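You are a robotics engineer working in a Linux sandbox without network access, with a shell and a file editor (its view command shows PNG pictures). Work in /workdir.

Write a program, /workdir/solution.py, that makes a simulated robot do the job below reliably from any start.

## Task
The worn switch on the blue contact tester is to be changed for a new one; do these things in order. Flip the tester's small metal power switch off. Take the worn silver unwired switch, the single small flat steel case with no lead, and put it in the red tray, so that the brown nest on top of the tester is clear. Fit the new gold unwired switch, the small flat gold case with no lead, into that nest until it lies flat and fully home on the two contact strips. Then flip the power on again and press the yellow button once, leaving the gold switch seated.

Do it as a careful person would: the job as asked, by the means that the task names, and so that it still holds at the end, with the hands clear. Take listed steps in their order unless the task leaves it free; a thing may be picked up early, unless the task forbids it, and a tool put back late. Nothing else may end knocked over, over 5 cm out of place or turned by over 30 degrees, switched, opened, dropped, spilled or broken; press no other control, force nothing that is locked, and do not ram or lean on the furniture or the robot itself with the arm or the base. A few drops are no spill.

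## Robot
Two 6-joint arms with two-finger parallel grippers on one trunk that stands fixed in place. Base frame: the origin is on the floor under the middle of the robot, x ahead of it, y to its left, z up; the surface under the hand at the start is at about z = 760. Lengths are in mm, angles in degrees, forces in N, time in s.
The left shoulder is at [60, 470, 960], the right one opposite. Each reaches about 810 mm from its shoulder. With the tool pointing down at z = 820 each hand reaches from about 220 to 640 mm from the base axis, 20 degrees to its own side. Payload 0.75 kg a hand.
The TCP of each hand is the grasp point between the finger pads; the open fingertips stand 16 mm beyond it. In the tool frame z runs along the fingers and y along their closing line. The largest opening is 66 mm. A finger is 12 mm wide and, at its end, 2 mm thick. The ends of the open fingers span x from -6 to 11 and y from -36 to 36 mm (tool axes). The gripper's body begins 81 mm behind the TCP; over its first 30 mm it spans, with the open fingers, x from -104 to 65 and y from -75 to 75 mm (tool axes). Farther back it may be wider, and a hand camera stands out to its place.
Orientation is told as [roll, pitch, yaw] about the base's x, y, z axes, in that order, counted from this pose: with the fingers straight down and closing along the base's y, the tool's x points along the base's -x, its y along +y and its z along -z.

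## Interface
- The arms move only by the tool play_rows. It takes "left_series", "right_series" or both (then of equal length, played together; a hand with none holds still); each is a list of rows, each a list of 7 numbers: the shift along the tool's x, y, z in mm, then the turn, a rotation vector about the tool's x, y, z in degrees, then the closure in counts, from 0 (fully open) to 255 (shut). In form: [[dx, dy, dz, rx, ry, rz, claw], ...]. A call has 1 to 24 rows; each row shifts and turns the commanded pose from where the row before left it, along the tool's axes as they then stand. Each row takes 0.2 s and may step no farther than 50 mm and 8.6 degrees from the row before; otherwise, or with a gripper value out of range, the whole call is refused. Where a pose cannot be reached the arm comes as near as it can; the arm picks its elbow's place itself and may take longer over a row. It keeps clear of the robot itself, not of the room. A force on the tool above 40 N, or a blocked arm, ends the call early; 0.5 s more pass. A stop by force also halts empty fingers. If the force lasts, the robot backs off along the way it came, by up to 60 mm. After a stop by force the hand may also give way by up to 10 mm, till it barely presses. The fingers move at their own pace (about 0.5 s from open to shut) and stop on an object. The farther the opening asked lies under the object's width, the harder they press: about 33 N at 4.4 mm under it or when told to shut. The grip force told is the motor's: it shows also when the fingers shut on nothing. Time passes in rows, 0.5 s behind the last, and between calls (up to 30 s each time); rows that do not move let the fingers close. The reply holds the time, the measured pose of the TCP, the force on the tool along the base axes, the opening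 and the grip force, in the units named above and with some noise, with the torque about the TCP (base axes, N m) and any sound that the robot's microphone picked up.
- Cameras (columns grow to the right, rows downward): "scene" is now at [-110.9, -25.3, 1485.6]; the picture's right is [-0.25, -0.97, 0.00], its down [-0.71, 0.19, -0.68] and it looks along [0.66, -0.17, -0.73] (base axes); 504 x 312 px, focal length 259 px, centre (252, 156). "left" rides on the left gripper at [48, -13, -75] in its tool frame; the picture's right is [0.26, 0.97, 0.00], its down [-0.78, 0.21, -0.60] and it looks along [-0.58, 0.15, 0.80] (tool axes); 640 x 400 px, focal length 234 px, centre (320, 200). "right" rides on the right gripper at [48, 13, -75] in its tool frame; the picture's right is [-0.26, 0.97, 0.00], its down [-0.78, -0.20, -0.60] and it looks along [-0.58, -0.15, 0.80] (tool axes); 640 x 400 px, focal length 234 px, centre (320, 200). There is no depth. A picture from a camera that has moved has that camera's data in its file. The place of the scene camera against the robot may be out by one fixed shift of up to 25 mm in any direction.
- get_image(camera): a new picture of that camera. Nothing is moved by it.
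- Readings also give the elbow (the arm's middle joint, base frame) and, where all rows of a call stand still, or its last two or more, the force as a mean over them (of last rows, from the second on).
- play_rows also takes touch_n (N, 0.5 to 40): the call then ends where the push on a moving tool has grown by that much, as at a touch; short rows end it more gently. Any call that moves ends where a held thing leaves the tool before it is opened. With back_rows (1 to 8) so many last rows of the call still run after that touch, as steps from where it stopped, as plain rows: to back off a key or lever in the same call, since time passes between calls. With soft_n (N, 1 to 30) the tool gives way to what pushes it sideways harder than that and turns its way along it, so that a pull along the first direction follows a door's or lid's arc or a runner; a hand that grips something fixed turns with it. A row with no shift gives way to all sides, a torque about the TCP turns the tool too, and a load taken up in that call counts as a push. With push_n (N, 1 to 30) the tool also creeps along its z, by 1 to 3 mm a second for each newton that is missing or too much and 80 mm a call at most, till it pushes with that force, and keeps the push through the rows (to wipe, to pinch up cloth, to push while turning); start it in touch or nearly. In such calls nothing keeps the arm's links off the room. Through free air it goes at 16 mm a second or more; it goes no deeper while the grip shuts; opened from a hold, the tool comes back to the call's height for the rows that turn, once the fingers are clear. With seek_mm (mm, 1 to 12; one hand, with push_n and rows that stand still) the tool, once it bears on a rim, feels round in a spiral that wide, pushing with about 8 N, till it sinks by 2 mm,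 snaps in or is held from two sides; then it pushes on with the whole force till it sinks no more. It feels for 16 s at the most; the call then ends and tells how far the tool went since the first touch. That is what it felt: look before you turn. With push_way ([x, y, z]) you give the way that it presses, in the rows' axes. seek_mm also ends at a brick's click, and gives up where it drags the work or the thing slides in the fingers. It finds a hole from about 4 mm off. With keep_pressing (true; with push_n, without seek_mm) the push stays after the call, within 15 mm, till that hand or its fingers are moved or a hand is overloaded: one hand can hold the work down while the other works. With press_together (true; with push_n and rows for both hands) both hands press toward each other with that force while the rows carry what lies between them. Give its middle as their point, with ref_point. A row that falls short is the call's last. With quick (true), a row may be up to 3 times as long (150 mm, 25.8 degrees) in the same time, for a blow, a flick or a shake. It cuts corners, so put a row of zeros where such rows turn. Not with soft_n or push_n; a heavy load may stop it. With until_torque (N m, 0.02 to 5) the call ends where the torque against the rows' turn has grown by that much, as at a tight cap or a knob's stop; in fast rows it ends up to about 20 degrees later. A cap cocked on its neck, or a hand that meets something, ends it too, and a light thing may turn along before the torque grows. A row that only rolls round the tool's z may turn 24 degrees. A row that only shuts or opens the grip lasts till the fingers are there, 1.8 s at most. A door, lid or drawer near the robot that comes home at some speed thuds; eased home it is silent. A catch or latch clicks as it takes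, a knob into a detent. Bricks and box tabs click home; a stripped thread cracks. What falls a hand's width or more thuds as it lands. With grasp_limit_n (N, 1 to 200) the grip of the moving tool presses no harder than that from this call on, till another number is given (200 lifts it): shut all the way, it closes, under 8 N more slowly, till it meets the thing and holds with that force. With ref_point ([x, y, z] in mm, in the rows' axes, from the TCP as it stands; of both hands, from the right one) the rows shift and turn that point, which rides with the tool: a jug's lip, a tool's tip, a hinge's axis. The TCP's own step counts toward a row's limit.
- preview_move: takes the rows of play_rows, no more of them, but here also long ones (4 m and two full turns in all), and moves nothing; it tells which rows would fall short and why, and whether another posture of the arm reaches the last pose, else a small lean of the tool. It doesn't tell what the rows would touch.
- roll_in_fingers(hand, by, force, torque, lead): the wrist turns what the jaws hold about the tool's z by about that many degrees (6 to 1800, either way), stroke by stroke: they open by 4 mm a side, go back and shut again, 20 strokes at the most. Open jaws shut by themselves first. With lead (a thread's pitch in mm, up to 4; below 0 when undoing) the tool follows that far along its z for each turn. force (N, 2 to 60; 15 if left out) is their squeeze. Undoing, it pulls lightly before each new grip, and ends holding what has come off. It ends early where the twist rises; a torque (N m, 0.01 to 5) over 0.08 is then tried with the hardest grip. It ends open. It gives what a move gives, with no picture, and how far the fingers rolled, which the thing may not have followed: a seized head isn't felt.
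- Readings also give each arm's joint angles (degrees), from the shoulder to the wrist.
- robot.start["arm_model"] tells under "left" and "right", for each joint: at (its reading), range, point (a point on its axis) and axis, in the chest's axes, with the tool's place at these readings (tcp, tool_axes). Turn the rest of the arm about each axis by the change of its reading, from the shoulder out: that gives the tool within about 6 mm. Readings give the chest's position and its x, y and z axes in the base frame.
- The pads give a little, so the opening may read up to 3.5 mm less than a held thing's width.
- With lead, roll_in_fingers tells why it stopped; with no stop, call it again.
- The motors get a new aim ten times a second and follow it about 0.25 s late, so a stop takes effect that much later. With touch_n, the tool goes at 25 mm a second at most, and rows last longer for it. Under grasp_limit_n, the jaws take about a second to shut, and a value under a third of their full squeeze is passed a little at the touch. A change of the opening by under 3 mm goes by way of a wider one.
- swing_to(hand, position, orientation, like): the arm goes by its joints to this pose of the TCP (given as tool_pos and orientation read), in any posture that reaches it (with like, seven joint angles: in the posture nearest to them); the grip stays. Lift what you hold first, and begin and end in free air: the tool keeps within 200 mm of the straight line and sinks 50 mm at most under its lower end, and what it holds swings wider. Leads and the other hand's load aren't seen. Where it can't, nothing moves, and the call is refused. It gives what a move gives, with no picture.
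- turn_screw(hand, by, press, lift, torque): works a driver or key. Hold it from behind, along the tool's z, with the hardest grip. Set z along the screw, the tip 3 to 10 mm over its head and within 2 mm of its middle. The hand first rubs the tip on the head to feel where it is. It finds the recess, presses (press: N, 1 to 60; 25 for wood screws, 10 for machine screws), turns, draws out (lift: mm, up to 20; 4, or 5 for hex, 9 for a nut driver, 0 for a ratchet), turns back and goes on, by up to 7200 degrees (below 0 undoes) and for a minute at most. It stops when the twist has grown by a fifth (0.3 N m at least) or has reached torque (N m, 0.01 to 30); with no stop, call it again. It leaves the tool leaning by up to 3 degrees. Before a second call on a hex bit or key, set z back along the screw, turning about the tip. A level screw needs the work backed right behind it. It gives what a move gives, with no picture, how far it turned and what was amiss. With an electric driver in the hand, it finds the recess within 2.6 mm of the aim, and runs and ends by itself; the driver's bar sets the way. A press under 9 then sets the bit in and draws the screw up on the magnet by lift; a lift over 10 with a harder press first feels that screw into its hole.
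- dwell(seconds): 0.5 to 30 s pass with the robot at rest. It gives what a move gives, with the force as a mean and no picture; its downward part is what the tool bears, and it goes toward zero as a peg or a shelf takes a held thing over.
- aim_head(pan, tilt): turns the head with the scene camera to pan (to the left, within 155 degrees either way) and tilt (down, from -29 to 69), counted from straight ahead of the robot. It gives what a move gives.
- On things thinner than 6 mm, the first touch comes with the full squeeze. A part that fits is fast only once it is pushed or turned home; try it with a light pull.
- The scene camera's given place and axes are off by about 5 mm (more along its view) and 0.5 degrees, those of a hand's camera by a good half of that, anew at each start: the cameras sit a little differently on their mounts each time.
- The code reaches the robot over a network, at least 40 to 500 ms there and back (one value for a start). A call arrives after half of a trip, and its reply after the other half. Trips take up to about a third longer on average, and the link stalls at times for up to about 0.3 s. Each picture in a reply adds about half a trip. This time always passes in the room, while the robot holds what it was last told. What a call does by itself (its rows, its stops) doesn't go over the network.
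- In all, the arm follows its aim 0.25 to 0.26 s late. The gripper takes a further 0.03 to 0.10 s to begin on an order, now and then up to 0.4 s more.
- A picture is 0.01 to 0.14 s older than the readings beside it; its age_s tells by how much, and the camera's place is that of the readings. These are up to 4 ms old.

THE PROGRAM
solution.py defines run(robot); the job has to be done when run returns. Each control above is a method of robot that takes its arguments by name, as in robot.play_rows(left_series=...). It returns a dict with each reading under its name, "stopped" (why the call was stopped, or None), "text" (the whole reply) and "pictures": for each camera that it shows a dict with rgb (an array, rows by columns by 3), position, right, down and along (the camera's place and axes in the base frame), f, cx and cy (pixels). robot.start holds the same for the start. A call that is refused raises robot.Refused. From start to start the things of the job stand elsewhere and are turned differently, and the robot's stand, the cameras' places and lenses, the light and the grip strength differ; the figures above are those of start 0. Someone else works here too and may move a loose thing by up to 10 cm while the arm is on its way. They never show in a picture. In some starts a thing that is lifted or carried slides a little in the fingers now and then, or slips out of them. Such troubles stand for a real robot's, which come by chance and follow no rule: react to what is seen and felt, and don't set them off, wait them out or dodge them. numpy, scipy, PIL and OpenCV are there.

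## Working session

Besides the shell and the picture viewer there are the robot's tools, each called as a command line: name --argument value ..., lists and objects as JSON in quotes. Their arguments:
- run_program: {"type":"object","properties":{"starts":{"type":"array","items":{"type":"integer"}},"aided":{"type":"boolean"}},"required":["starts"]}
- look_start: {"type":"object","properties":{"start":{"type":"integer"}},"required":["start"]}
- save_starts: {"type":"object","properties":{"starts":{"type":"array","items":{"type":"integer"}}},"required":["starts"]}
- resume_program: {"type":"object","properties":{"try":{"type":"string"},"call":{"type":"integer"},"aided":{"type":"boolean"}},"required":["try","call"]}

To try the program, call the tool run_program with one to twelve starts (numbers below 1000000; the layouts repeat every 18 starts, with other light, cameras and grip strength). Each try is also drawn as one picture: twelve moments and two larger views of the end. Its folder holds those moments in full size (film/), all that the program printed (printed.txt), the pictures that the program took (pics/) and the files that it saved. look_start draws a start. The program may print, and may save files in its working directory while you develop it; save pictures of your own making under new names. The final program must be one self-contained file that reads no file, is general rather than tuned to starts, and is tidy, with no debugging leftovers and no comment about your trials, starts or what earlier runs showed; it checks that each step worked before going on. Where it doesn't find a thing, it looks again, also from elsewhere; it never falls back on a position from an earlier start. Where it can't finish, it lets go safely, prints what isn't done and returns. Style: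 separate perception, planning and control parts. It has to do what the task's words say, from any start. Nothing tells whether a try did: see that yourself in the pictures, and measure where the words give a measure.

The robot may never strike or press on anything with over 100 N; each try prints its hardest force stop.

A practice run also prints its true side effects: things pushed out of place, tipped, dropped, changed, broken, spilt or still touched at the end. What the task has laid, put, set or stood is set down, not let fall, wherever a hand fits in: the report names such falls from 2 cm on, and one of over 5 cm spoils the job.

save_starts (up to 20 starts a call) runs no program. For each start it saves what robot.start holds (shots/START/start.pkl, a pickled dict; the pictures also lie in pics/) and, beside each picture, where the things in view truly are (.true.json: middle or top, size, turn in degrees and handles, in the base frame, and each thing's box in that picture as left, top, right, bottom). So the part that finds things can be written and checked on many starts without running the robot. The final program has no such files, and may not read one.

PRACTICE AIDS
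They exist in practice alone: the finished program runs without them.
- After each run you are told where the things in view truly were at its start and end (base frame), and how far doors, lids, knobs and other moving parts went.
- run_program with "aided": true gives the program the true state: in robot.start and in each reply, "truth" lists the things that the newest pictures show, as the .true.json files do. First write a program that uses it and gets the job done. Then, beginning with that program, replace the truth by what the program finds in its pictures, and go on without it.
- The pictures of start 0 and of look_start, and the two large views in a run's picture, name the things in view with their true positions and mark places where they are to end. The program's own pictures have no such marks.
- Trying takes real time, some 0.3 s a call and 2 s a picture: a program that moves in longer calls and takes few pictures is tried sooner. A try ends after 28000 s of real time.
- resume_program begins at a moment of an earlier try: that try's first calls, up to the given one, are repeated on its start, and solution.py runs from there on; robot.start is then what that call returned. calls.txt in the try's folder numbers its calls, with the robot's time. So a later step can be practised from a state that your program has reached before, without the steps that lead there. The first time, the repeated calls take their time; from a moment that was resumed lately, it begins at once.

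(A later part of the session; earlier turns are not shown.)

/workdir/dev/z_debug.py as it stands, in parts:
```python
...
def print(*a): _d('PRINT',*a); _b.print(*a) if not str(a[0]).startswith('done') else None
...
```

View /workdir/dev/a.png

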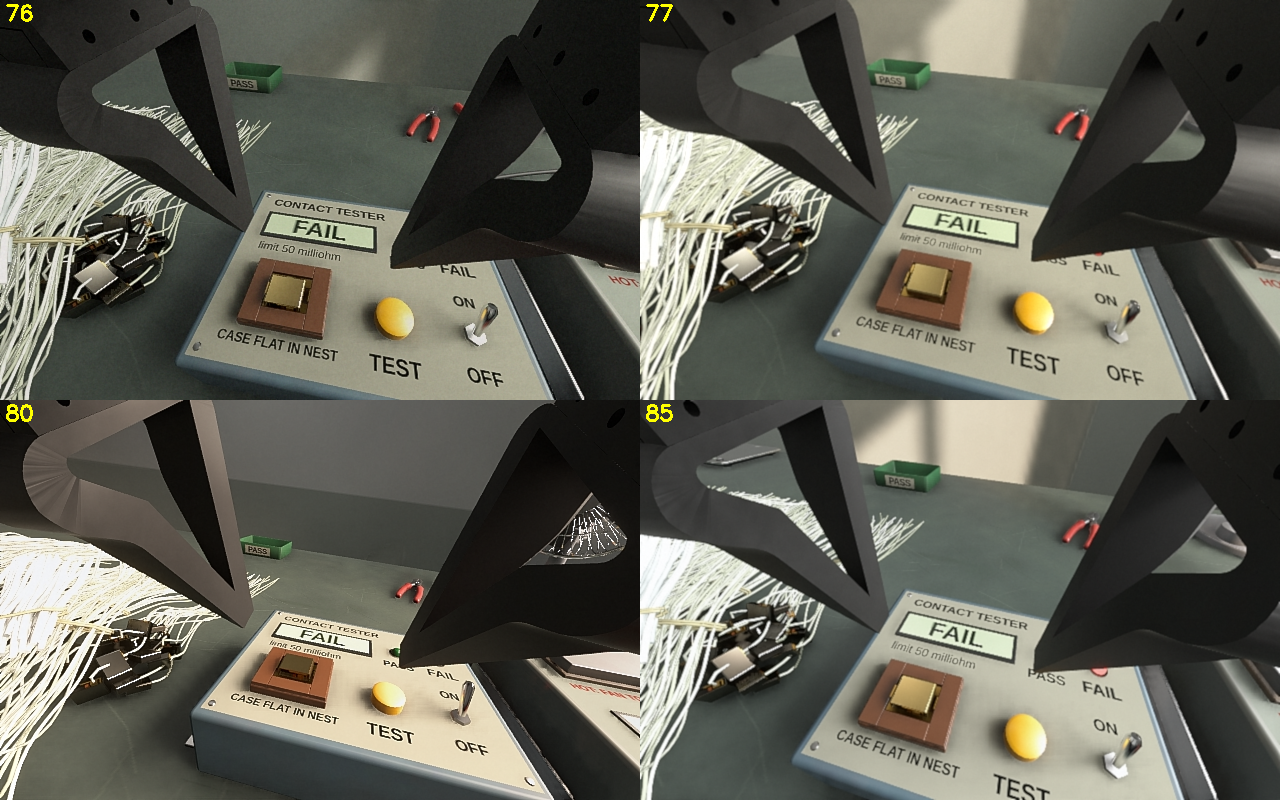

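run_program --starts '[88,89,90,91,92,93,94,95,96,97,98,99]'

```text
start 88: the program ran to its end; ended at 203 s after 124 calls; force stops 0; side effects: none; picture: runs/041_start88/film.png
truly, at the start (base frame, mm): tester power switch middle [501.0, -43.0, 839.0], turned to 18.0 degrees (shut -18.0, open 18.0); unwired switch middle [505.0, 97.0, 836.0], turned 62.0 degrees; red parts tray top [356.0, -97.0, 763.0], turned 64.0 degrees; unwired switch middle [280.0, 42.0, 764.0], turned -171.0 degrees; tester nest top [500.0, 82.0, 830.0], turned -90.0 degrees; test button middle [497.0, 10.0, 827.0], slid to -0.0 (shut 0.0, open 4.0); parts tray middle [356.0, -97.0, 780.0], turned 64.0 degrees; wired switch middle [314.0, 399.0, 843.0], turned -47.0 degrees; heat dial middle [514.0, -281.0, 845.0], turned to 0.0 degrees (shut 0.0, open 180.0); switch bunch middle [473.0, 380.0, 789.0], turned -90.0 degrees; switch bunch middle [536.0, 332.0, 805.0], turned -90.0 degrees; white sleeve bunch middle [475.0, 408.0, 822.0], turned -87.0 degrees
truly, at the end (base frame, mm): tester power switch middle [501.0, -43.0, 839.0], turned to 18.0 degrees (shut -18.0, open 18.0); unwired switch middle [358.0, -98.0, 768.0], turned 30.0 degrees; red parts tray top [356.0, -98.0, 763.0], turned 64.0 degrees; unwired switch middle [499.0, 82.0, 834.0], turned -90.0 degrees; tester nest top [500.0, 82.0, 830.0], turned -90.0 degrees; test button middle [497.0, 10.0, 827.0], slid to -0.0 (shut 0.0, open 4.0); wired switch middle [346.0, 494.0, 858.0], turned -72.0 degrees; wired switch middle [328.0, 546.0, 870.0], turned -100.0 degrees; wired switch middle [401.0, 516.0, 858.0], turned -91.0 degrees; white sleeve bunch middle [475.0, 408.0, 822.0],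 turned -87.0 degrees; wired switch middle [386.0, 548.0, 857.0], turned -75.0 degrees; switch bunch middle [464.0, 459.0, 821.0], turned -90.0 degrees; cooling fan switch middle [510.0, -336.0, 852.0], turned to -18.0 degrees (shut -18.0, open 18.0); switch bunch middle [473.0, 380.0, 789.0], turned -90.0 degrees; heat dial middle [514.0, -281.0, 845.0], turned to 0.0 degrees (shut 0.0, open 180.0); steel case middle [283.0, 513.0, 764.0], turned -106.0 degrees
truly, parts that move: tester power switch turns from -18 (shut) to 18 (open) degrees: 18 at the start, -18 to 18 on the way, 18 at the end; test button slides from 0 (shut) to 4 (open) mm: -0 at the start, -0 to 4 on the way, -0 at the end; heat dial turns from 0 (shut) to 180 (open) degrees: 0 at the start, 0 to 0 on the way, 0 at the end; cooling fan switch turns from -18 (shut) to 18 (open) degrees: -18 at the start, -18 to -18 on the way, -18 at the end
done: find the tester
done: switch the power off
done: put the silver switch in the red tray
done: seat the gold switch in the nest
done: switch the power on
done: press the yellow button

start 89: the program ran to its end; ended at 327 s after 215 calls; force stops 0; side effects: none; picture: runs/041_start89/film.png
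truly, at the start (base frame, mm): tester power switch middle [501.0, -93.0, 839.0], turned to 18.0 degrees (shut -18.0, open 18.0); unwired switch middle [495.0, 33.0, 835.0], turned 8.0 degrees; red parts tray top [353.0, -190.0, 763.0], turned 159.0 degrees; unwired switch middle [354.0, 53.0, 764.0], turned -107.0 degrees; tester nest top [500.0, 32.0, 830.0], turned -90.0 degrees; test button middle [497.0, -40.0, 827.0], slid to -0.0 (shut 0.0, open 4.0); parts tray middle [353.0, -190.0, 780.0], turned 159.0 degrees; heat dial middle [514.0, -331.0, 845.0], turned to 0.0 degrees (shut 0.0, open 180.0); wired switch middle [314.0, 349.0, 843.0], turned -47.0 degrees; switch bunch middle [473.0, 330.0, 789.0], turned -90.0 degrees; white sleeve bunch middle [475.0, 358.0, 822.0], turned -87.0 degrees; switch bunch middle [536.0, 282.0, 805.0], turned -90.0 degrees; wired switch middle [327.0, 400.0, 805.0], turned -159.0 degrees; wired switch middle [346.0, 444.0, 858.0], turned -72.0 degrees; switch bunch middle [463.0, 409.0, 821.0], turned -90.0 degrees; white sleeve bunch middle [540.0, 329.0, 828.0], turned -91.0 degrees
truly, at the end (base frame, mm): unwired switch middle [358.0, -189.0, 768.0], turned 120.0 degrees; red parts tray top [353.0, -189.0, 763.0], turned 159.0 degrees; unwired switch middle [500.0, 32.0, 834.0], turned -90.0 degrees; tester nest top [500.0, 32.0, 830.0], turned -90.0 degrees; test button middle [497.0, -40.0, 827.0], slid to -0.0 (shut 0.0, open 4.0); wired switch middle [314.0, 349.0, 843.0], turned -47.0 degrees; wired switch middle [346.0, 444.0, 858.0], turned -72.0 degrees; wired switch middle [328.0, 496.0, 870.0], turned -100.0 degrees; wired switch middle [401.0, 466.0, 858.0], turned -91.0 degrees; wired switch middle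 [386.0, 498.0, 857.0], turned -75.0 degrees; wired switch middle [310.0, 463.0, 789.0], turned -81.0 degrees; steel case middle [267.0, 381.0, 764.0], turned -110.0 degrees; switch bunch middle [463.0, 409.0, 821.0], turned -90.0 degrees; white sleeve bunch middle [475.0, 358.0, 822.0], turned -87.0 degrees; switch lead middle [464.0, 472.0, 845.0]; steel case middle [283.0, 463.0, 764.0], turned -106.0 degrees
truly, parts that move: tester power switch turns from -18 (shut) to 18 (open) degrees: 18 at the start, -18 to 18 on the way, 18 at the end; test button slides from 0 (shut) to 4 (open) mm: -0 at the start, -0 to 4 on the way, -0 at the end; heat dial turns from 0 (shut) to 180 (open) degrees: 0 at the start, 0 to 0 on the way, 0 at the end; cooling fan switch turns from -18 (shut) to 18 (open) degrees: -18 at the start, -18 to -18 on the way, -18 at the end
done: find the tester
done: switch the power off
done: put the silver switch in the red tray
done: seat the gold switch in the nest
done: switch the power on
done: press the yellow button

start 90: the program ran to its end; ended at 253 s after 192 calls; force stops 0; side effects: none; picture: runs/041_start90/film.png
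truly, at the start (base frame, mm): tester power switch middle [501.0, -43.0, 839.0], turned to 18.0 degrees (shut -18.0, open 18.0); unwired switch middle [500.0, 65.0, 836.0], turned -90.0 degrees; red parts tray top [320.0, -170.0, 763.0], turned -90.0 degrees; unwired switch middle [340.0, 50.0, 764.0], turned -90.0 degrees; tester nest top [500.0, 82.0, 830.0], turned -90.0 degrees; test button middle [497.0, 10.0, 827.0], slid to -0.0 (shut 0.0, open 4.0); parts tray middle [320.0, -170.0, 780.0], turned -90.0 degrees; wired switch middle [314.0, 399.0, 843.0], turned -47.0 degrees; heat dial middle [514.0, -281.0, 845.0], turned to 0.0 degrees (shut 0.0, open 180.0); switch bunch middle [473.0, 380.0, 789.0], turned -90.0 degrees; white sleeve bunch middle [475.0, 408.0, 822.0], turned -87.0 degrees; switch bunch middle [536.0, 332.0, 805.0], turned -90.0 degrees; wired switch middle [327.0, 450.0, 805.0], turned -159.0 degrees; wired switch middle [346.0, 494.0, 858.0], turned -72.0 degrees; steel case middle [267.0, 431.0, 764.0], turned -110.0 degrees; switch bunch middle [464.0, 459.0, 821.0], turned -90.0 degrees
truly, at the end (base frame, mm): tester power switch middle [501.0, -43.0, 839.0], turned to 18.0 degrees (shut -18.0, open 18.0); unwired switch middle [320.0, -148.0, 768.0], turned 179.0 degrees; red parts tray top [321.0, -173.0, 763.0], turned -90.0 degrees; unwired switch middle [501.0, 81.0, 834.0], turned -90.0 degrees; tester nest top [500.0, 82.0, 830.0], turned -90.0 degrees; test button middle [497.0, 10.0, 827.0], slid to -0.0 (shut 0.0, open 4.0); wired switch middle [314.0, 399.0, 843.0], turned -47.0 degrees; wired switch middle [346.0, 494.0, 858.0], turned -72.0 degrees; wired switch middle [328.0, 546.0, 870.0], turned -100.0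 degrees; wired switch middle [332.0, 538.0, 862.0], turned -76.0 degrees; wired switch middle [327.0, 450.0, 805.0], turned -159.0 degrees; wired switch middle [401.0, 516.0, 858.0], turned -91.0 degrees; wired switch middle [386.0, 548.0, 857.0], turned -75.0 degrees; white sleeve bunch middle [475.0, 408.0, 822.0], turned -87.0 degrees; switch bunch middle [464.0, 459.0, 821.0], turned -90.0 degrees; steel case middle [267.0, 431.0, 764.0], turned -110.0 degrees
truly, parts that move: tester power switch turns from -18 (shut) to 18 (open) degrees: 18 at the start, -18 to 18 on the way, 18 at the end; test button slides from 0 (shut) to 4 (open) mm: -0 at the start, -0 to 4 on the way, -0 at the end; heat dial turns from 0 (shut) to 180 (open) degrees: 0 at the start, 0 to 0 on the way, 0 at the end; cooling fan switch turns from -18 (shut) to 18 (open) degrees: -18 at the start, -18 to -18 on the way, -18 at the end
done: find the tester
done: switch the power off
done: put the silver switch in the red tray
done: seat the gold switch in the nest
done: switch the power on
done: press the yellow button

start 91: the program ran to its end; ended at 221 s after 134 calls; force stops 0; side effects: none; picture: runs/041_start91/film.png
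truly, at the start (base frame, mm): unwired switch middle [500.0, 15.0, 836.0], turned -90.0 degrees; red parts tray top [320.0, -220.0, 763.0], turned -90.0 degrees; unwired switch middle [340.0, 0.0, 764.0], turned -90.0 degrees; tester nest top [500.0, 32.0, 830.0], turned -90.0 degrees; test button middle [497.0, -40.0, 827.0], slid to -0.0 (shut 0.0, open 4.0); heat dial middle [514.0, -331.0, 845.0], turned to 0.0 degrees (shut 0.0, open 180.0); parts tray middle [320.0, -220.0, 780.0], turned -90.0 degrees; wired switch middle [314.0, 349.0, 843.0], turned -47.0 degrees; switch bunch middle [473.0, 330.0, 789.0], turned -90.0 degrees; white sleeve bunch middle [475.0, 358.0, 822.0], turned -87.0 degrees; switch bunch middle [536.0, 282.0, 805.0], turned -90.0 degrees; wired switch middle [327.0, 400.0, 805.0], turned -159.0 degrees; wired switch middle [346.0, 444.0, 858.0], turned -72.0 degrees; steel case middle [267.0, 381.0, 764.0], turned -110.0 degrees; switch bunch middle [464.0, 409.0, 821.0], turned -90.0 degrees; white sleeve bunch middle [540.0, 329.0, 828.0], turned -91.0 degrees
truly, at the end (base frame, mm): tester power switch middle [501.0, -93.0, 839.0], turned to 17.9 degrees (shut -18.0, open 18.0); unwired switch middle [331.0, -221.0, 768.0], turned 153.0 degrees; red parts tray top [323.0, -219.0, 763.0], turned -90.0 degrees; unwired switch middle [500.0, 32.0, 834.0], turned -91.0 degrees; tester nest top [500.0, 32.0, 830.0], turned -90.0 degrees; test button middle [497.0, -40.0, 827.0], slid to -0.0 (shut 0.0, open 4.0); wired switch middle [314.0, 349.0, 843.0], turned -47.0 degrees; wired switch middle [346.0, 444.0, 858.0], turned -72.0 degrees; wired switch middle [328.0, 496.0, 870.0], turned -100.0 degrees; wired switch middle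 [332.0, 488.0, 862.0], turned -76.0 degrees; wired switch middle [327.0, 400.0, 805.0], turned -159.0 degrees; wired switch middle [401.0, 466.0, 858.0], turned -91.0 degrees; wired switch middle [386.0, 498.0, 857.0], turned -75.0 degrees; steel case middle [267.0, 381.0, 764.0], turned -110.0 degrees; wired switch middle [310.0, 463.0, 789.0], turned -81.0 degrees; cooling fan switch middle [510.0, -386.0, 852.0], turned to -18.0 degrees (shut -18.0, open 18.0)
truly, parts that move: test button slides from 0 (shut) to 4 (open) mm: -0 at the start, -0 to 4 on the way, -0 at the end; heat dial turns from 0 (shut) to 180 (open) degrees: 0 at the start, 0 to 0 on the way, 0 at the end; tester power switch turns from -18 (shut) to 18 (open) degrees: 18 at the start, -18 to 18 on the way, 17.9 at the end; cooling fan switch turns from -18 (shut) to 18 (open) degrees: -18 at the start, -18 to -18 on the way, -18 at the end
done: find the tester
done: switch the power off
done: put the silver switch in the red tray
done: seat the gold switch in the nest
done: switch the power on
done: press the yellow button

start 92: the program ran to its end; ended at 254 s after 152 calls; force stops 0; side effects: none; picture: runs/041_start92/film.png
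truly, at the start (base frame, mm): tester power switch middle [501.0, 7.0, 839.0], turned to 18.0 degrees (shut -18.0, open 18.0); unwired switch middle [500.0, 115.0, 836.0], turned -90.0 degrees; red parts tray top [320.0, -120.0, 763.0], turned -90.0 degrees; unwired switch middle [340.0, 100.0, 764.0], turned -90.0 degrees; tester nest top [500.0, 132.0, 830.0], turned -90.0 degrees; test button middle [497.0, 60.0, 827.0], slid to -0.0 (shut 0.0, open 4.0); parts tray middle [320.0, -120.0, 780.0], turned -90.0 degrees; heat dial middle [514.0, -231.0, 845.0], turned to 0.0 degrees (shut 0.0, open 180.0); wired switch middle [314.0, 449.0, 843.0], turned -47.0 degrees; switch bunch middle [536.0, 382.0, 805.0], turned -90.0 degrees; switch bunch middle [473.0, 430.0, 789.0], turned -90.0 degrees; white sleeve bunch middle [475.0, 458.0, 822.0], turned -87.0 degrees; white sleeve bunch middle [540.0, 429.0, 828.0], turned -91.0 degrees; wired switch middle [327.0, 500.0, 805.0], turned -159.0 degrees; switch bunch middle [464.0, 509.0, 821.0], turned -90.0 degrees; wired switch middle [346.0, 544.0, 858.0], turned -72.0 degrees
truly, at the end (base frame, mm): tester power switch middle [501.0, 7.0, 839.0], turned to 18.0 degrees (shut -18.0, open 18.0); unwired switch middle [325.0, -116.0, 768.0], turned -152.0 degrees; red parts tray top [322.0, -119.0, 763.0], turned -90.0 degrees; unwired switch middle [500.0, 132.0, 834.0], turned -90.0 degrees; tester nest top [500.0, 132.0, 830.0], turned -90.0 degrees; test button middle [497.0, 60.0, 827.0], slid to -0.0 (shut 0.0, open 4.0); wired switch middle [346.0, 544.0, 858.0], turned -72.0 degrees; wired switch middle [328.0, 596.0, 870.0], turned -100.0 degrees; white sleeve bunch middle [475.0, 458.0, 822.0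], turned -87.0 degrees; wired switch middle [401.0, 566.0, 858.0], turned -91.0 degrees; switch bunch middle [464.0, 509.0, 821.0], turned -90.0 degrees; switch bunch middle [473.0, 430.0, 789.0], turned -90.0 degrees; wired switch middle [386.0, 598.0, 857.0], turned -75.0 degrees; cooling fan switch middle [510.0, -286.0, 852.0], turned to -18.0 degrees (shut -18.0, open 18.0); switch lead middle [454.0, 559.0, 841.0]; switch lead middle [464.0, 572.0, 845.0]
truly, parts that move: tester power switch turns from -18 (shut) to 18 (open) degrees: 18 at the start, -18 to 18 on the way, 18 at the end; test button slides from 0 (shut) to 4 (open) mm: -0 at the start, -0 to 4 on the way, -0 at the end; heat dial turns from 0 (shut) to 180 (open) degrees: 0 at the start, 0 to 0 on the way, 0 at the end; cooling fan switch turns from -18 (shut) to 18 (open) degrees: -18 at the start, -18 to -18 on the way, -18 at the end
done: find the tester
done: switch the power off
done: put the silver switch in the red tray
done: seat the gold switch in the nest
done: switch the power on
done: press the yellow button

start 93: the program ran to its end; ended at 157 s after 118 calls; force stops 0; side effects: none; picture: runs/041_start93/film.png
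truly, at the start (base frame, mm): unwired switch middle [500.0, 215.0, 836.0], turned -90.0 degrees; red parts tray top [320.0, -20.0, 763.0], turned -90.0 degrees; unwired switch middle [340.0, 200.0, 764.0], turned -90.0 degrees; tester nest top [500.0, 232.0, 830.0], turned -90.0 degrees; test button middle [497.0, 160.0, 827.0], slid to -0.0 (shut 0.0, open 4.0); parts tray middle [320.0, -20.0, 780.0], turned -90.0 degrees; heat dial middle [514.0, -131.0, 845.0], turned to 0.0 degrees (shut 0.0, open 180.0); cooling fan switch middle [510.0, -186.0, 852.0], turned to -18.0 degrees (shut -18.0, open 18.0); wired switch middle [314.0, 549.0, 843.0], turned -47.0 degrees; switch bunch middle [536.0, 482.0, 805.0], turned -90.0 degrees; switch bunch middle [473.0, 530.0, 789.0], turned -90.0 degrees; white sleeve bunch middle [475.0, 558.0, 822.0], turned -87.0 degrees; white sleeve bunch middle [540.0, 529.0, 828.0], turned -91.0 degrees; switch bunch middle [464.0, 609.0, 821.0], turned -90.0 degrees; wired switch middle [327.0, 600.0, 805.0], turned -159.0 degrees
truly, at the end (base frame, mm): tester power switch middle [501.0, 107.0, 839.0], turned to 18.0 degrees (shut -18.0, open 18.0); unwired switch middle [320.0, -20.0, 768.0], turned -119.0 degrees; red parts tray top [320.0, -20.0, 763.0], turned -90.0 degrees; unwired switch middle [497.0, 232.0, 834.0], turned -90.0 degrees; tester nest top [500.0, 232.0, 830.0], turned -90.0 degrees; test button middle [497.0, 160.0, 827.0], slid to -0.0 (shut 0.0, open 4.0); wired switch middle [314.0, 549.0, 843.0], turned -47.0 degrees; wired switch middle [327.0, 600.0, 805.0], turned -159.0 degrees; white sleeve bunch middle [475.0, 558.0, 822.0], turned -87.0 degrees; wired switch middle [346.0, 644.0, 858.0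], turned -72.0 degrees; switch bunch middle [473.0, 530.0, 789.0], turned -90.0 degrees; steel case middle [267.0, 581.0, 764.0], turned -110.0 degrees; switch bunch middle [464.0, 609.0, 821.0], turned -90.0 degrees; heat dial middle [514.0, -131.0, 845.0], turned to 0.0 degrees (shut 0.0, open 180.0); switch bunch middle [536.0, 482.0, 805.0], turned -90.0 degrees; white sleeve bunch middle [540.0, 529.0, 828.0], turned -91.0 degrees
truly, parts that move: test button slides from 0 (shut) to 4 (open) mm: -0 at the start, -0 to 4 on the way, -0 at the end; heat dial turns from 0 (shut) to 180 (open) degrees: 0 at the start, 0 to 0 on the way, 0 at the end; cooling fan switch turns from -18 (shut) to 18 (open) degrees: -18 at the start, -18 to -18 on the way, -18 at the end; tester power switch turns from -18 (shut) to 18 (open) degrees: 18 at the start, -18 to 18 on the way, 18 at the end
done: find the tester
done: switch the power off
done: put the silver switch in the red tray
done: seat the gold switch in the nest
done: switch the power on
done: press the yellow button

start 94: the program ran to its end; ended at 178 s after 113 calls; force stops 0; side effects: none; picture: runs/041_start94/film.png
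truly, at the start (base frame, mm): unwired switch middle [562.0, 239.0, 836.0], turned -125.0 degrees; red parts tray top [418.0, 73.0, 763.0], turned 126.0 degrees; unwired switch middle [322.0, 285.0, 764.0], turned 101.0 degrees; tester nest top [550.0, 232.0, 830.0], turned -90.0 degrees; parts tray middle [418.0, 73.0, 780.0], turned 126.0 degrees; heat dial middle [564.0, -131.0, 845.0], turned to 0.0 degrees (shut 0.0, open 180.0); wired switch middle [364.0, 549.0, 843.0], turned -47.0 degrees; cooling fan switch middle [560.0, -186.0, 852.0], turned to -18.0 degrees (shut -18.0, open 18.0); wired switch middle [396.0, 644.0, 858.0], turned -72.0 degrees; wired switch middle [377.0, 600.0, 805.0], turned -159.0 degrees; white sleeve bunch middle [525.0, 558.0, 822.0], turned -87.0 degrees; switch bunch middle [523.0, 530.0, 789.0], turned -90.0 degrees; switch bunch middle [513.0, 609.0, 821.0], turned -90.0 degrees
truly, at the end (base frame, mm): tester power switch middle [551.0, 107.0, 839.0], turned to 18.0 degrees (shut -18.0, open 18.0); unwired switch middle [420.0, 71.0, 768.0], turned -125.0 degrees; red parts tray top [419.0, 71.0, 763.0], turned 125.0 degrees; unwired switch middle [548.0, 231.0, 834.0], turned 90.0 degrees; tester nest top [550.0, 232.0, 830.0], turned -90.0 degrees; test button middle [547.0, 160.0, 827.0], slid to -0.0 (shut 0.0, open 4.0); wired switch middle [396.0, 644.0, 858.0], turned -72.0 degrees; white sleeve bunch middle [525.0, 558.0, 822.0], turned -87.0 degrees; switch bunch middle [523.0, 530.0, 789.0], turned -90.0 degrees; switch bunch middle [513.0, 609.0, 821.0], turned -90.0 degrees; wired switch middle [378.0, 696.0, 870.0], turned -100.0 degrees; switch bunch middle [586.0, 482.0, 805.0], turned -90.0 degrees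; wired switch middle [436.0, 698.0, 857.0], turned -75.0 degrees; white sleeve bunch middle [590.0, 529.0, 828.0], turned -91.0 degrees; steel case middle [333.0, 663.0, 764.0], turned -106.0 degrees; heat dial middle [564.0, -131.0, 845.0], turned to 0.0 degrees (shut 0.0, open 180.0)
truly, parts that move: heat dial turns from 0 (shut) to 180 (open) degrees: 0 at the start, 0 to 0 on the way, 0 at the end; cooling fan switch turns from -18 (shut) to 18 (open) degrees: -18 at the start, -18 to -18 on the way, -18 at the end; tester power switch turns from -18 (shut) to 18 (open) degrees: 18 at the start, -18 to 18 on the way, 18 at the end; test button slides from 0 (shut) to 4 (open) mm: -0 at the start, -0 to 4 on the way, -0 at the end
done: find the tester
done: switch the power off
done: put the silver switch in the red tray
done: seat the gold switch in the nest
done: switch the power on
done: press the yellow button

start 95: the program ran to its end; ended at 157 s after 115 calls; force stops 0; side effects: none; picture: runs/041_start95/film.png
truly, at the start (base frame, mm): tester power switch middle [501.0, 57.0, 839.0], turned to 18.0 degrees (shut -18.0, open 18.0); unwired switch middle [500.0, 165.0, 836.0], turned -90.0 degrees; red parts tray top [320.0, -70.0, 763.0], turned -90.0 degrees; unwired switch middle [340.0, 150.0, 764.0], turned -90.0 degrees; tester nest top [500.0, 182.0, 830.0], turned -90.0 degrees; parts tray middle [320.0, -70.0, 780.0], turned -90.0 degrees; heat dial middle [514.0, -181.0, 845.0], turned to 0.0 degrees (shut 0.0, open 180.0); cooling fan switch middle [510.0, -236.0, 852.0], turned to -18.0 degrees (shut -18.0, open 18.0); wired switch middle [314.0, 499.0, 843.0], turned -47.0 degrees; switch bunch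 middle [536.0, 432.0, 805.0], turned -90.0 degrees; switch bunch middle [473.0, 480.0, 789.0], turned -90.0 degrees; white sleeve bunch middle [475.0, 508.0, 822.0], turned -87.0 degrees; white sleeve bunch middle [540.0, 479.0, 828.0], turned -91.0 degrees; switch bunch middle [464.0, 559.0, 821.0], turned -90.0 degrees; wired switch middle [327.0, 550.0, 805.0], turned -159.0 degrees; wired switch middle [346.0, 594.0, 858.0], turned -72.0 degrees
truly, at the end (base frame, mm): tester power switch middle [501.0, 57.0, 839.0], turned to 18.0 degrees (shut -18.0, open 18.0); unwired switch middle [321.0, -63.0, 768.0], turned -124.0 degrees; red parts tray top [320.0, -70.0, 763.0], turned -90.0 degrees; unwired switch middle [500.0, 182.0, 834.0], turned -90.0 degrees; tester nest top [500.0, 182.0, 830.0], turned -90.0 degrees; test button middle [497.0, 110.0, 827.0], slid to -0.0 (shut 0.0, open 4.0); wired switch middle [314.0, 499.0, 843.0], turned -47.0 degrees; wired switch middle [346.0, 594.0, 858.0], turned -72.0 degrees; white sleeve bunch middle [475.0, 508.0, 822.0], turned -87.0 degrees; switch bunch middle [473.0, 480.0, 789.0], turned -90.0 degrees; cooling fan switch middle [510.0, -236.0, 852.0], turned to -18.0 degrees (shut -18.0, open 18.0); switch bunch middle [464.0, 559.0, 821.0], turned -90.0 degrees; wired switch middle [401.0, 616.0, 858.0], turned -91.0 degrees; wired switch middle [328.0, 646.0, 870.0], turned -100.0 degrees; switch bunch middle [536.0, 432.0, 805.0], turned -90.0 degrees; white sleeve bunch middle [540.0, 479.0, 828.0], turned -91.0 degrees
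truly, parts that move: tester power switch turns from -18 (shut) to 18 (open) degrees: 18 at the start, -18 to 18 on the way, 18 at the end; heat dial turns from 0 (shut) to 180 (open) degrees: 0 at the start, 0 to 0 on the way, 0 at the end; cooling fan switch turns from -18 (shut) to 18 (open) degrees: -18 at the start, -18 to -18 on the way, -18 at the end; test button slides from 0 (shut) to 4 (open) mm: -0 at the start, -0 to 4 on the way, -0 at the end
done: find the tester
done: switch the power off
done: put the silver switch in the red tray
done: seat the gold switch in the nest
done: switch the power on
done: press the yellow button

start 96: the program ran to its end; ended at 229 s after 173 calls; force stops 0; side effects: none; picture: runs/041_start96/film.png
truly, at the start (base frame, mm): unwired switch middle [511.0, 37.0, 836.0], turned -70.0 degrees; red parts tray top [361.0, -174.0, 763.0], turned -114.0 degrees; unwired switch middle [263.0, -16.0, 764.0], turned 167.0 degrees; tester nest top [500.0, 32.0, 830.0], turned -90.0 degrees; test button middle [497.0, -40.0, 827.0], slid to -0.0 (shut 0.0, open 4.0); heat dial middle [514.0, -331.0, 845.0], turned to 0.0 degrees (shut 0.0, open 180.0); parts tray middle [361.0, -174.0, 780.0], turned -114.0 degrees; wired switch middle [314.0, 349.0, 843.0], turned -47.0 degrees; switch bunch middle [473.0, 330.0, 789.0], turned -90.0 degrees; white sleeve bunch middle [475.0, 358.0, 822.0], turned -87.0 degrees; switch bunch middle [536.0, 282.0, 805.0], turned -90.0 degrees; wired switch middle [327.0, 400.0, 805.0], turned -159.0 degrees; wired switch middle [346.0, 444.0, 858.0], turned -72.0 degrees; switch bunch middle [464.0, 409.0, 821.0], turned -90.0 degrees; steel case middle [267.0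, 381.0, 764.0], turned -110.0 degrees; white sleeve bunch middle [540.0, 329.0, 828.0], turned -91.0 degrees
truly, at the end (base frame, mm): tester power switch middle [501.0, -93.0, 839.0], turned to 18.0 degrees (shut -18.0, open 18.0); unwired switch middle [364.0, -171.0, 768.0], turned -88.0 degrees; red parts tray top [363.0, -173.0, 763.0], turned -114.0 degrees; unwired switch middle [500.0, 33.0, 834.0], turned -89.0 degrees; tester nest top [500.0, 32.0, 830.0], turned -90.0 degrees; test button middle [497.0, -40.0, 827.0], slid to -0.0 (shut 0.0, open 4.0); wired switch middle [314.0, 349.0, 843.0], turned -47.0 degrees; wired switch middle [346.0, 444.0, 858.0], turned -72.0 degrees; wired switch middle [328.0, 496.0, 870.0], turned -100.0 degrees; wired switch middle [332.0, 488.0, 862.0], turned -76.0 degrees; wired switch middle [327.0, 400.0, 805.0], turned -159.0 degrees; wired switch middle [401.0, 466.0, 858.0], turned -91.0 degrees; wired switch middle [386.0, 498.0, 857.0], turned -75.0 degrees; wired switch middle [310.0, 463.0, 789.0], turned -81.0 degrees; steel case middle [267.0, 381.0, 764.0], turned -110.0 degrees; switch bunch middle [464.0, 409.0, 821.0], turned -90.0 degrees
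truly, parts that move: test button slides from 0 (shut) to 4 (open) mm: -0 at the start, -0 to 4 on the way, -0 at the end; heat dial turns from 0 (shut) to 180 (open) degrees: 0 at the start, 0 to 0 on the way, 0 at the end; tester power switch turns from -18 (shut) to 18 (open) degrees: 18 at the start, -18 to 18 on the way, 18 at the end; cooling fan switch turns from -18 (shut) to 18 (open) degrees: -18 at the start, -18 to -18 on the way, -18 at the end
done: find the tester
done: switch the power off
done: put the silver switch in the red tray
done: seat the gold switch in the nest
done: switch the power on
done: press the yellow button

start 97: the program ran to its end; ended at 228 s after 145 calls; force stops 0; side effects: none; picture: runs/041_start97/film.png
truly, at the start (base frame, mm): tester power switch middle [501.0, 7.0, 839.0], turned to 18.0 degrees (shut -18.0, open 18.0); unwired switch middle [500.0, 115.0, 836.0], turned -90.0 degrees; red parts tray top [320.0, -120.0, 763.0], turned -90.0 degrees; unwired switch middle [340.0, 100.0, 764.0], turned -90.0 degrees; tester nest top [500.0, 132.0, 830.0], turned -90.0 degrees; test button middle [497.0, 60.0, 827.0], slid to -0.0 (shut 0.0, open 4.0); parts tray middle [320.0, -120.0, 780.0], turned -90.0 degrees; heat dial middle [514.0, -231.0, 845.0], turned to 0.0 degrees (shut 0.0, open 180.0); wired switch middle [314.0, 449.0, 843.0], turned -47.0 degrees; switch bunch middle [536.0, 382.0, 805.0], turned -90.0 degrees; switch bunch middle [473.0, 430.0, 789.0], turned -90.0 degrees; white sleeve bunch middle [475.0, 458.0, 822.0], turned -87.0 degrees; white sleeve bunch middle [540.0, 429.0, 828.0], turned -91.0 degrees; switch bunch middle [464.0, 509.0, 821.0], turned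 -90.0 degrees; wired switch middle [327.0, 500.0, 805.0], turned -159.0 degrees; wired switch middle [346.0, 544.0, 858.0], turned -72.0 degrees
truly, at the end (base frame, mm): tester power switch middle [501.0, 7.0, 839.0], turned to 18.0 degrees (shut -18.0, open 18.0); unwired switch middle [322.0, -96.0, 768.0], turned 178.0 degrees; red parts tray top [320.0, -120.0, 763.0], turned -90.0 degrees; unwired switch middle [499.0, 132.0, 834.0], turned -90.0 degrees; tester nest top [500.0, 132.0, 830.0], turned -90.0 degrees; test button middle [497.0, 60.0, 827.0], slid to -0.0 (shut 0.0, open 4.0); wired switch middle [314.0, 449.0, 843.0], turned -47.0 degrees; wired switch middle [346.0, 544.0, 858.0], turned -72.0 degrees; wired switch middle [327.0, 500.0, 805.0], turned -159.0 degrees; wired switch middle [332.0, 588.0, 862.0], turned -76.0 degrees; wired switch middle [328.0, 596.0, 870.0], turned -100.0 degrees; wired switch middle [401.0, 566.0, 858.0], turned -91.0 degrees; white sleeve bunch middle [475.0, 458.0, 822.0], turned -87.0 degrees; switch bunch middle [464.0, 509.0, 821.0], turned -90.0 degrees; steel case middle [267.0, 481.0, 764.0], turned -110.0 degrees; wired switch middle [386.0, 598.0, 857.0], turned -75.0 degrees
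truly, parts that move: tester power switch turns from -18 (shut) to 18 (open) degrees: 18 at the start, -18 to 18 on the way, 18 at the end; test button slides from 0 (shut) to 4 (open) mm: -0 at the start, -0 to 4 on the way, -0 at the end; heat dial turns from 0 (shut) to 180 (open) degrees: 0 at the start, 0 to 0 on the way, 0 at the end; cooling fan switch turns from -18 (shut) to 18 (open) degrees: -18 at the start, -18 to -18 on the way, -18 at the end
done: find the tester
done: switch the power off
done: put the silver switch in the red tray
done: seat the gold switch in the nest
done: switch the power on
done: press the yellow button

start 98: the program ran to its end; ended at 385 s after 231 calls; force stops 0; side effects: none; picture: runs/041_start98/film.png
truly, at the start (base frame, mm): unwired switch middle [554.0, 70.0, 836.0], turned -45.0 degrees; red parts tray top [418.0, -228.0, 763.0], turned 160.0 degrees; unwired switch middle [369.0, -80.0, 764.0], turned 137.0 degrees; tester nest top [550.0, 82.0, 830.0], turned -90.0 degrees; test button middle [547.0, 10.0, 827.0], slid to -0.0 (shut 0.0, open 4.0); parts tray middle [418.0, -228.0, 780.0], turned 160.0 degrees; heat dial middle [564.0, -281.0, 845.0], turned to 0.0 degrees (shut 0.0, open 180.0); cooling fan switch middle [560.0, -336.0, 852.0], turned to -18.0 degrees (shut -18.0, open 18.0); wired switch middle [364.0, 399.0, 843.0], turned -47.0 degrees
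truly, at the end (base frame, mm): tester power switch middle [551.0, -43.0, 839.0], turned to 18.0 degrees (shut -18.0, open 18.0); red parts tray top [418.0, -228.0, 763.0], turned 160.0 degrees; unwired switch middle [551.0, 81.0, 834.0], turned 90.0 degrees; tester nest top [550.0, 82.0, 830.0], turned -90.0 degrees; test button middle [547.0, 10.0, 827.0], slid to -0.0 (shut 0.0, open 4.0); wired switch middle [396.0, 494.0, 858.0], turned -72.0 degrees; wired switch middle [378.0, 546.0, 870.0], turned -100.0 degrees; wired switch middle [451.0, 516.0, 858.0], turned -91.0 degrees; white sleeve bunch middle [525.0, 408.0, 822.0], turned -87.0 degrees; switch bunch middle [513.0, 459.0, 821.0], turned -90.0 degrees; steel case middle [333.0, 513.0, 764.0], turned -106.0 degrees; switch lead middle [514.0, 522.0, 845.0]; switch bunch middle [523.0, 380.0, 789.0], turned -90.0 degrees; parts tray middle [418.0, -228.0, 780.0], turned 160.0 degrees; cooling fan switch middle [560.0, -336.0, 852.0], turned to -18.0 degrees (shut -18.0, open 18.0); switch lead middle [557.0, 524.0, 850.0]
truly, parts that move: test button slides from 0 (shut) to 4 (open) mm: -0 at the start, -0 to 4 on the way, -0 at the end; heat dial turns from 0 (shut) to 180 (open) degrees: 0 at the start, 0 to 0 on the way, 0 at the end; cooling fan switch turns from -18 (shut) to 18 (open) degrees: -18 at the start, -18 to -18 on the way, -18 at the end; tester power switch turns from -18 (shut) to 18 (open) degrees: 18 at the start, -18 to 18 on the way, 18 at the end
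done: find the tester
done: switch the power off
done: put the silver switch in the red tray
done: seat the gold switch in the nest
done: switch the power on
done: press the yellow button

start 99: the program ran to its end; ended at 88 s after 54 calls; force stops 0; side effects: none; picture: runs/041_start99/film.png
truly, at the start (base frame, mm): tester power switch middle [501.0, 7.0, 839.0], turned to 18.0 degrees (shut -18.0, open 18.0); unwired switch middle [493.0, 144.0, 836.0], turned -168.0 degrees; red parts tray top [314.0, -175.0, 763.0], turned 17.0 degrees; unwired switch middle [350.0, 210.0, 764.0], turned -74.0 degrees; tester nest top [500.0, 132.0, 830.0], turned -90.0 degrees; test button middle [497.0, 60.0, 827.0], slid to -0.0 (shut 0.0, open 4.0); wired switch middle [314.0, 449.0, 843.0], turned -47.0 degrees; parts tray middle [314.0, -175.0, 780.0], turned 17.0 degrees; switch bunch middle [536.0, 382.0, 805.0], turned -90.0 degrees; switch bunch middle [473.0, 430.0, 789.0], turned -90.0 degrees; white sleeve bunch middle [475.0, 458.0, 822.0], turned -87.0 degrees; white sleeve bunch middle [540.0, 429.0, 828.0], turned -91.0 degrees; switch bunch middle [464.0, 509.0, 821.0], turned -90.0 degrees; heat dial middle [514.0, -231.0, 845.0], turned to 0.0 degrees (shut 0.0, open 180.0); wired switch middle [327.0, 500.0, 805.0], turned -159.0 degrees; wired switch middle [346.0, 544.0, 858.0], turned -72.0 degrees
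truly, at the end (base frame, mm): unwired switch middle [493.0, 144.0, 836.0], turned -168.0 degrees; red parts tray top [314.0, -175.0, 763.0], turned 17.0 degrees; unwired switch middle [350.0, 210.0, 764.0], turned -74.0 degrees; tester nest top [500.0, 132.0, 830.0], turned -90.0 degrees; test button middle [497.0, 60.0, 827.0], slid to -0.0 (shut 0.0, open 4.0); wired switch middle [314.0, 449.0, 843.0], turned -47.0 degrees; wired switch middle [346.0, 544.0, 858.0], turned -72.0 degrees; wired switch middle [327.0, 500.0, 805.0], turned -159.0 degrees; white sleeve bunch middle [475.0, 458.0, 822.0], turned -87.0 degrees; wired switch middle [332.0, 588.0, 862.0], turned -76.0 degrees; wired switch middle [328.0, 596.0, 870.0], turned -100.0 degrees; steel case middle [267.0, 481.0, 764.0], turned -110.0 degrees; cooling fan switch middle [510.0, -286.0, 852.0], turned to -18.0 degrees (shut -18.0, open 18.0); wired switch middle [401.0, 566.0, 858.0], turned -91.0 degrees; switch bunch middle [464.0, 509.0, 821.0], turned -90.0 degrees; switch bunch middle [473.0, 430.0, 789.0], turned -90.0 degrees
truly, parts that move: tester power switch turns from -18 (shut) to 18 (open) degrees: 18 at the start, 18 to 18 on the way, 18 at the end; test button slides from 0 (shut) to 4 (open) mm: -0 at the start, -0 to -0 on the way, -0 at the end; heat dial turns from 0 (shut) to 180 (open) degrees: 0 at the start, 0 to 0 on the way, 0 at the end; cooling fan switch turns from -18 (shut) to 18 (open) degrees: -18 at the start, -18 to -18 on the way, -18 at the end
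stopped because the tester and the red tray were not both found; not done: find the tester, switch the power off, put the silver switch in the red tray, seat the gold switch in the nest, switch the power on, press the yellow button
```

```bash
cd /workdir; ls runs | tail -15; cat runs/041_start99/printed.txt; cat runs/041_start99/calls.txt | head -70; ls runs/041_start99/pics | head -100; wc -l src/*.py
```

```text
040_start85
040_start86
040_start87
041_start88
041_start89
041_start90
041_start91
041_start92
041_start93
041_start94
041_start95
041_start96
041_start97
041_start98
041_start99
stopped because the tester and the red tray were not both found; not done: find the tester, switch the power off, put the silver switch in the red tray, seat the gold switch in the nest, switch the power on, press the yellow button
1 1.2 s aim_head
2 3.4 s play_rows
3 6.6 s play_rows
4 6.6 s get_image
5 11.5 s play_rows
6 13.1 s dwell
7 13.2 s get_image
8 16.4 s play_rows
9 18.0 s dwell
10 18.0 s get_image
11 22.0 s play_rows
12 23.5 s dwell
13 23.6 s get_image
14 26.3 s play_rows
15 27.9 s dwell
16 28.0 s get_image
17 29.9 s aim_head
18 32.3 s play_rows
19 32.4 s get_image
20 37.3 s play_rows
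21 37.4 s get_image
22 40.5 s play_rows
23 40.6 s get_image
24 44.1 s play_rows
25 44.2 s get_image
26 45.6 s play_rows
27 45.6 s get_image
28 48.2 s play_rows
29 48.3 s get_image
30 51.0 s play_rows
31 51.0 s get_image
32 53.0 s aim_head
33 55.2 s play_rows
34 55.2 s get_image
35 60.2 s play_rows
36 60.3 s get_image
37 63.2 s play_rows
38 63.3 s get_image
39 66.3 s play_rows
40 66.4 s get_image
41 69.0 s play_rows
42 69.1 s get_image
43 70.7 s aim_head
44 72.9 s play_rows
45 73.0 s get_image
46 78.2 s play_rows
47 78.2 s get_image
48 81.2 s play_rows
49 81.3 s get_image
50 84.8 s play_rows
51 84.9 s get_image
52 86.0 s play_rows
53 86.1 s get_image
54 88.0 s play_rows
000_left.json
000_left.png
000_right.json
000_right.png
000_scene.json
000_scene.png
005_scene.json
005_scene.png
009_left.json
009_left.png
012_left.json
012_left.png
016_left.json
016_left.png
020_left.json
020_left.png
023_scene.json
023_scene.png
025_left.json
025_left.png
028_left.json
028_left.png
031_left.json
031_left.png
033_left.json
033_left.png
035_left.json
035_left.png
038_left.json
038_left.png
041_scene.json
041_scene.png
044_left.json
044_left.png
046_left.json
046_left.png
049_left.json
049_left.png
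051_left.json
051_left.png
055_scene.json
055_scene.png
058_left.json
058_left.png
060_left.json
060_left.png
063_left.json
063_left.png
065_left.json
065_left.png
  187 src/a_geometry.py
  543 src/b_perception.py
  306 src/c_planning.py
  267 src/d_control.py
  554 src/e_job.py
 1857 total
```

View /workdir/runs/041_start98/film.png

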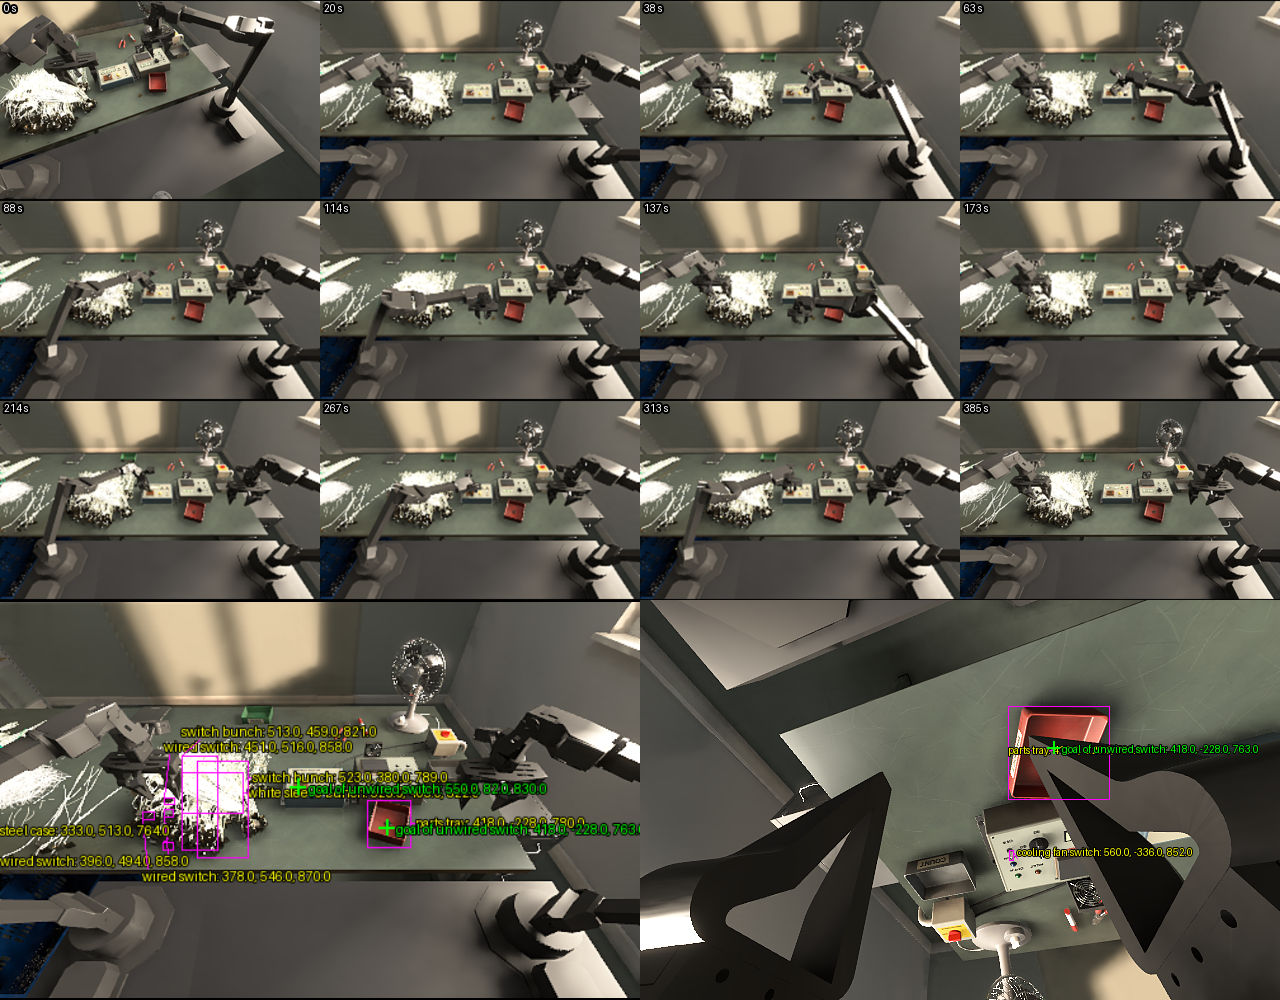

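```bash
cd /workdir; ls runs/041_start98/film runs/041_start98/pics | tr '\n' ' '; cat dev/m2.py; python3 - <<'E'
from PIL import Image
import glob
fs=sorted(glob.glob('runs/041_start98/film/*'))
print(fs)
E
```

```text
runs/041_start98/film: 00_0s.png 01_20s.png 02_38s.png 03_63s.png 04_88s.png 05_114s.png 06_137s.png 07_173s.png 08_214s.png 09_267s.png 10_313s.png 11_385s.png  runs/041_start98/pics: 000_left.json 000_left.png 000_right.json 000_right.png 000_scene.json 000_scene.png 005_scene.json 005_scene.png 009_left.json 009_left.png 015_right.json 015_right.png 018_right.json 018_right.png 023_right.json 023_right.png 030_right.json 030_right.png 041_right.json 041_right.png 044_right.json 044_right.png 050_left.json 050_left.png 053_left.json 053_left.png 057_left.json 057_left.png 061_left.json 061_left.png 080_left.json 080_left.png 086_right.json 086_right.png 088_right.json 088_right.png 099_right.json 099_right.png 101_right.json 101_right.png 111_right.json 111_right.png 114_right.json 114_right.png 115_right.json 115_right.png 117_right.json 117_right.png 122_left.json 122_left.png 127_left.json 127_left.png 132_left.json 132_left.png 147_left.json 147_left.png 150_left.json 150_left.png 158_left.json 158_left.png 166_left.json 166_left.png 172_left.json 172_left.png 174_left.json 174_left.png 177_left.json 177_left.png 179_left.json 179_left.png 182_left.json 182_left.png 185_left.json 185_left.png 190_left.json 190_left.png 193_left.json 193_left.png 199_left.json 199_left.png 210_left.json 210_left.png 219_left.json 219_left.png 227_left.json 227_left.png 233_left.json 233_left.png 235_left.json 235_left.png 237_left.json 237_left.png 239_left.json 239_left.png 243_right.json 243_right.png 247_right.json 247_right.png 256_right.json 256_right.png 259_left.json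 259_left.png 261_left.json 261_left.png 269_left.json 269_left.png import pickle,numpy as np,cv2,sys
L=pickle.load(open(sys.argv[1]+'/log.pkl','rb'))
idx=[int(a) for a in sys.argv[2].split(',')]; sc=float(sys.argv[3]); nc=int(sys.argv[4])
ims=[]
for i in idx:
    im=np.ascontiguousarray(L[i]['rgb'][::-1,::-1,::-1]); im=cv2.resize(im,None,fx=sc,fy=sc,interpolation=cv2.INTER_AREA if sc<1 else cv2.INTER_CUBIC)
    cv2.putText(im,str(i),(5,20),0,0.7,(0,255,255),2); ims.append(im)
while len(ims)%nc: ims.append(ims[0]*0)
cv2.imwrite('dev/a.png',np.vstack([np.hstack(ims[i:i+nc]) for i in range(0,len(ims),nc)]))
['runs/041_start98/film/00_0s.png', 'runs/041_start98/film/01_20s.png', 'runs/041_start98/film/02_38s.png', 'runs/041_start98/film/03_63s.png', 'runs/041_start98/film/04_88s.png', 'runs/041_start98/film/05_114s.png', 'runs/041_start98/film/06_137s.png', 'runs/041_start98/film/07_173s.png', 'runs/041_start98/film/08_214s.png', 'runs/041_start98/film/09_267s.png', 'runs/041_start98/film/10_313s.png', 'runs/041_start98/film/11_385s.png']
```

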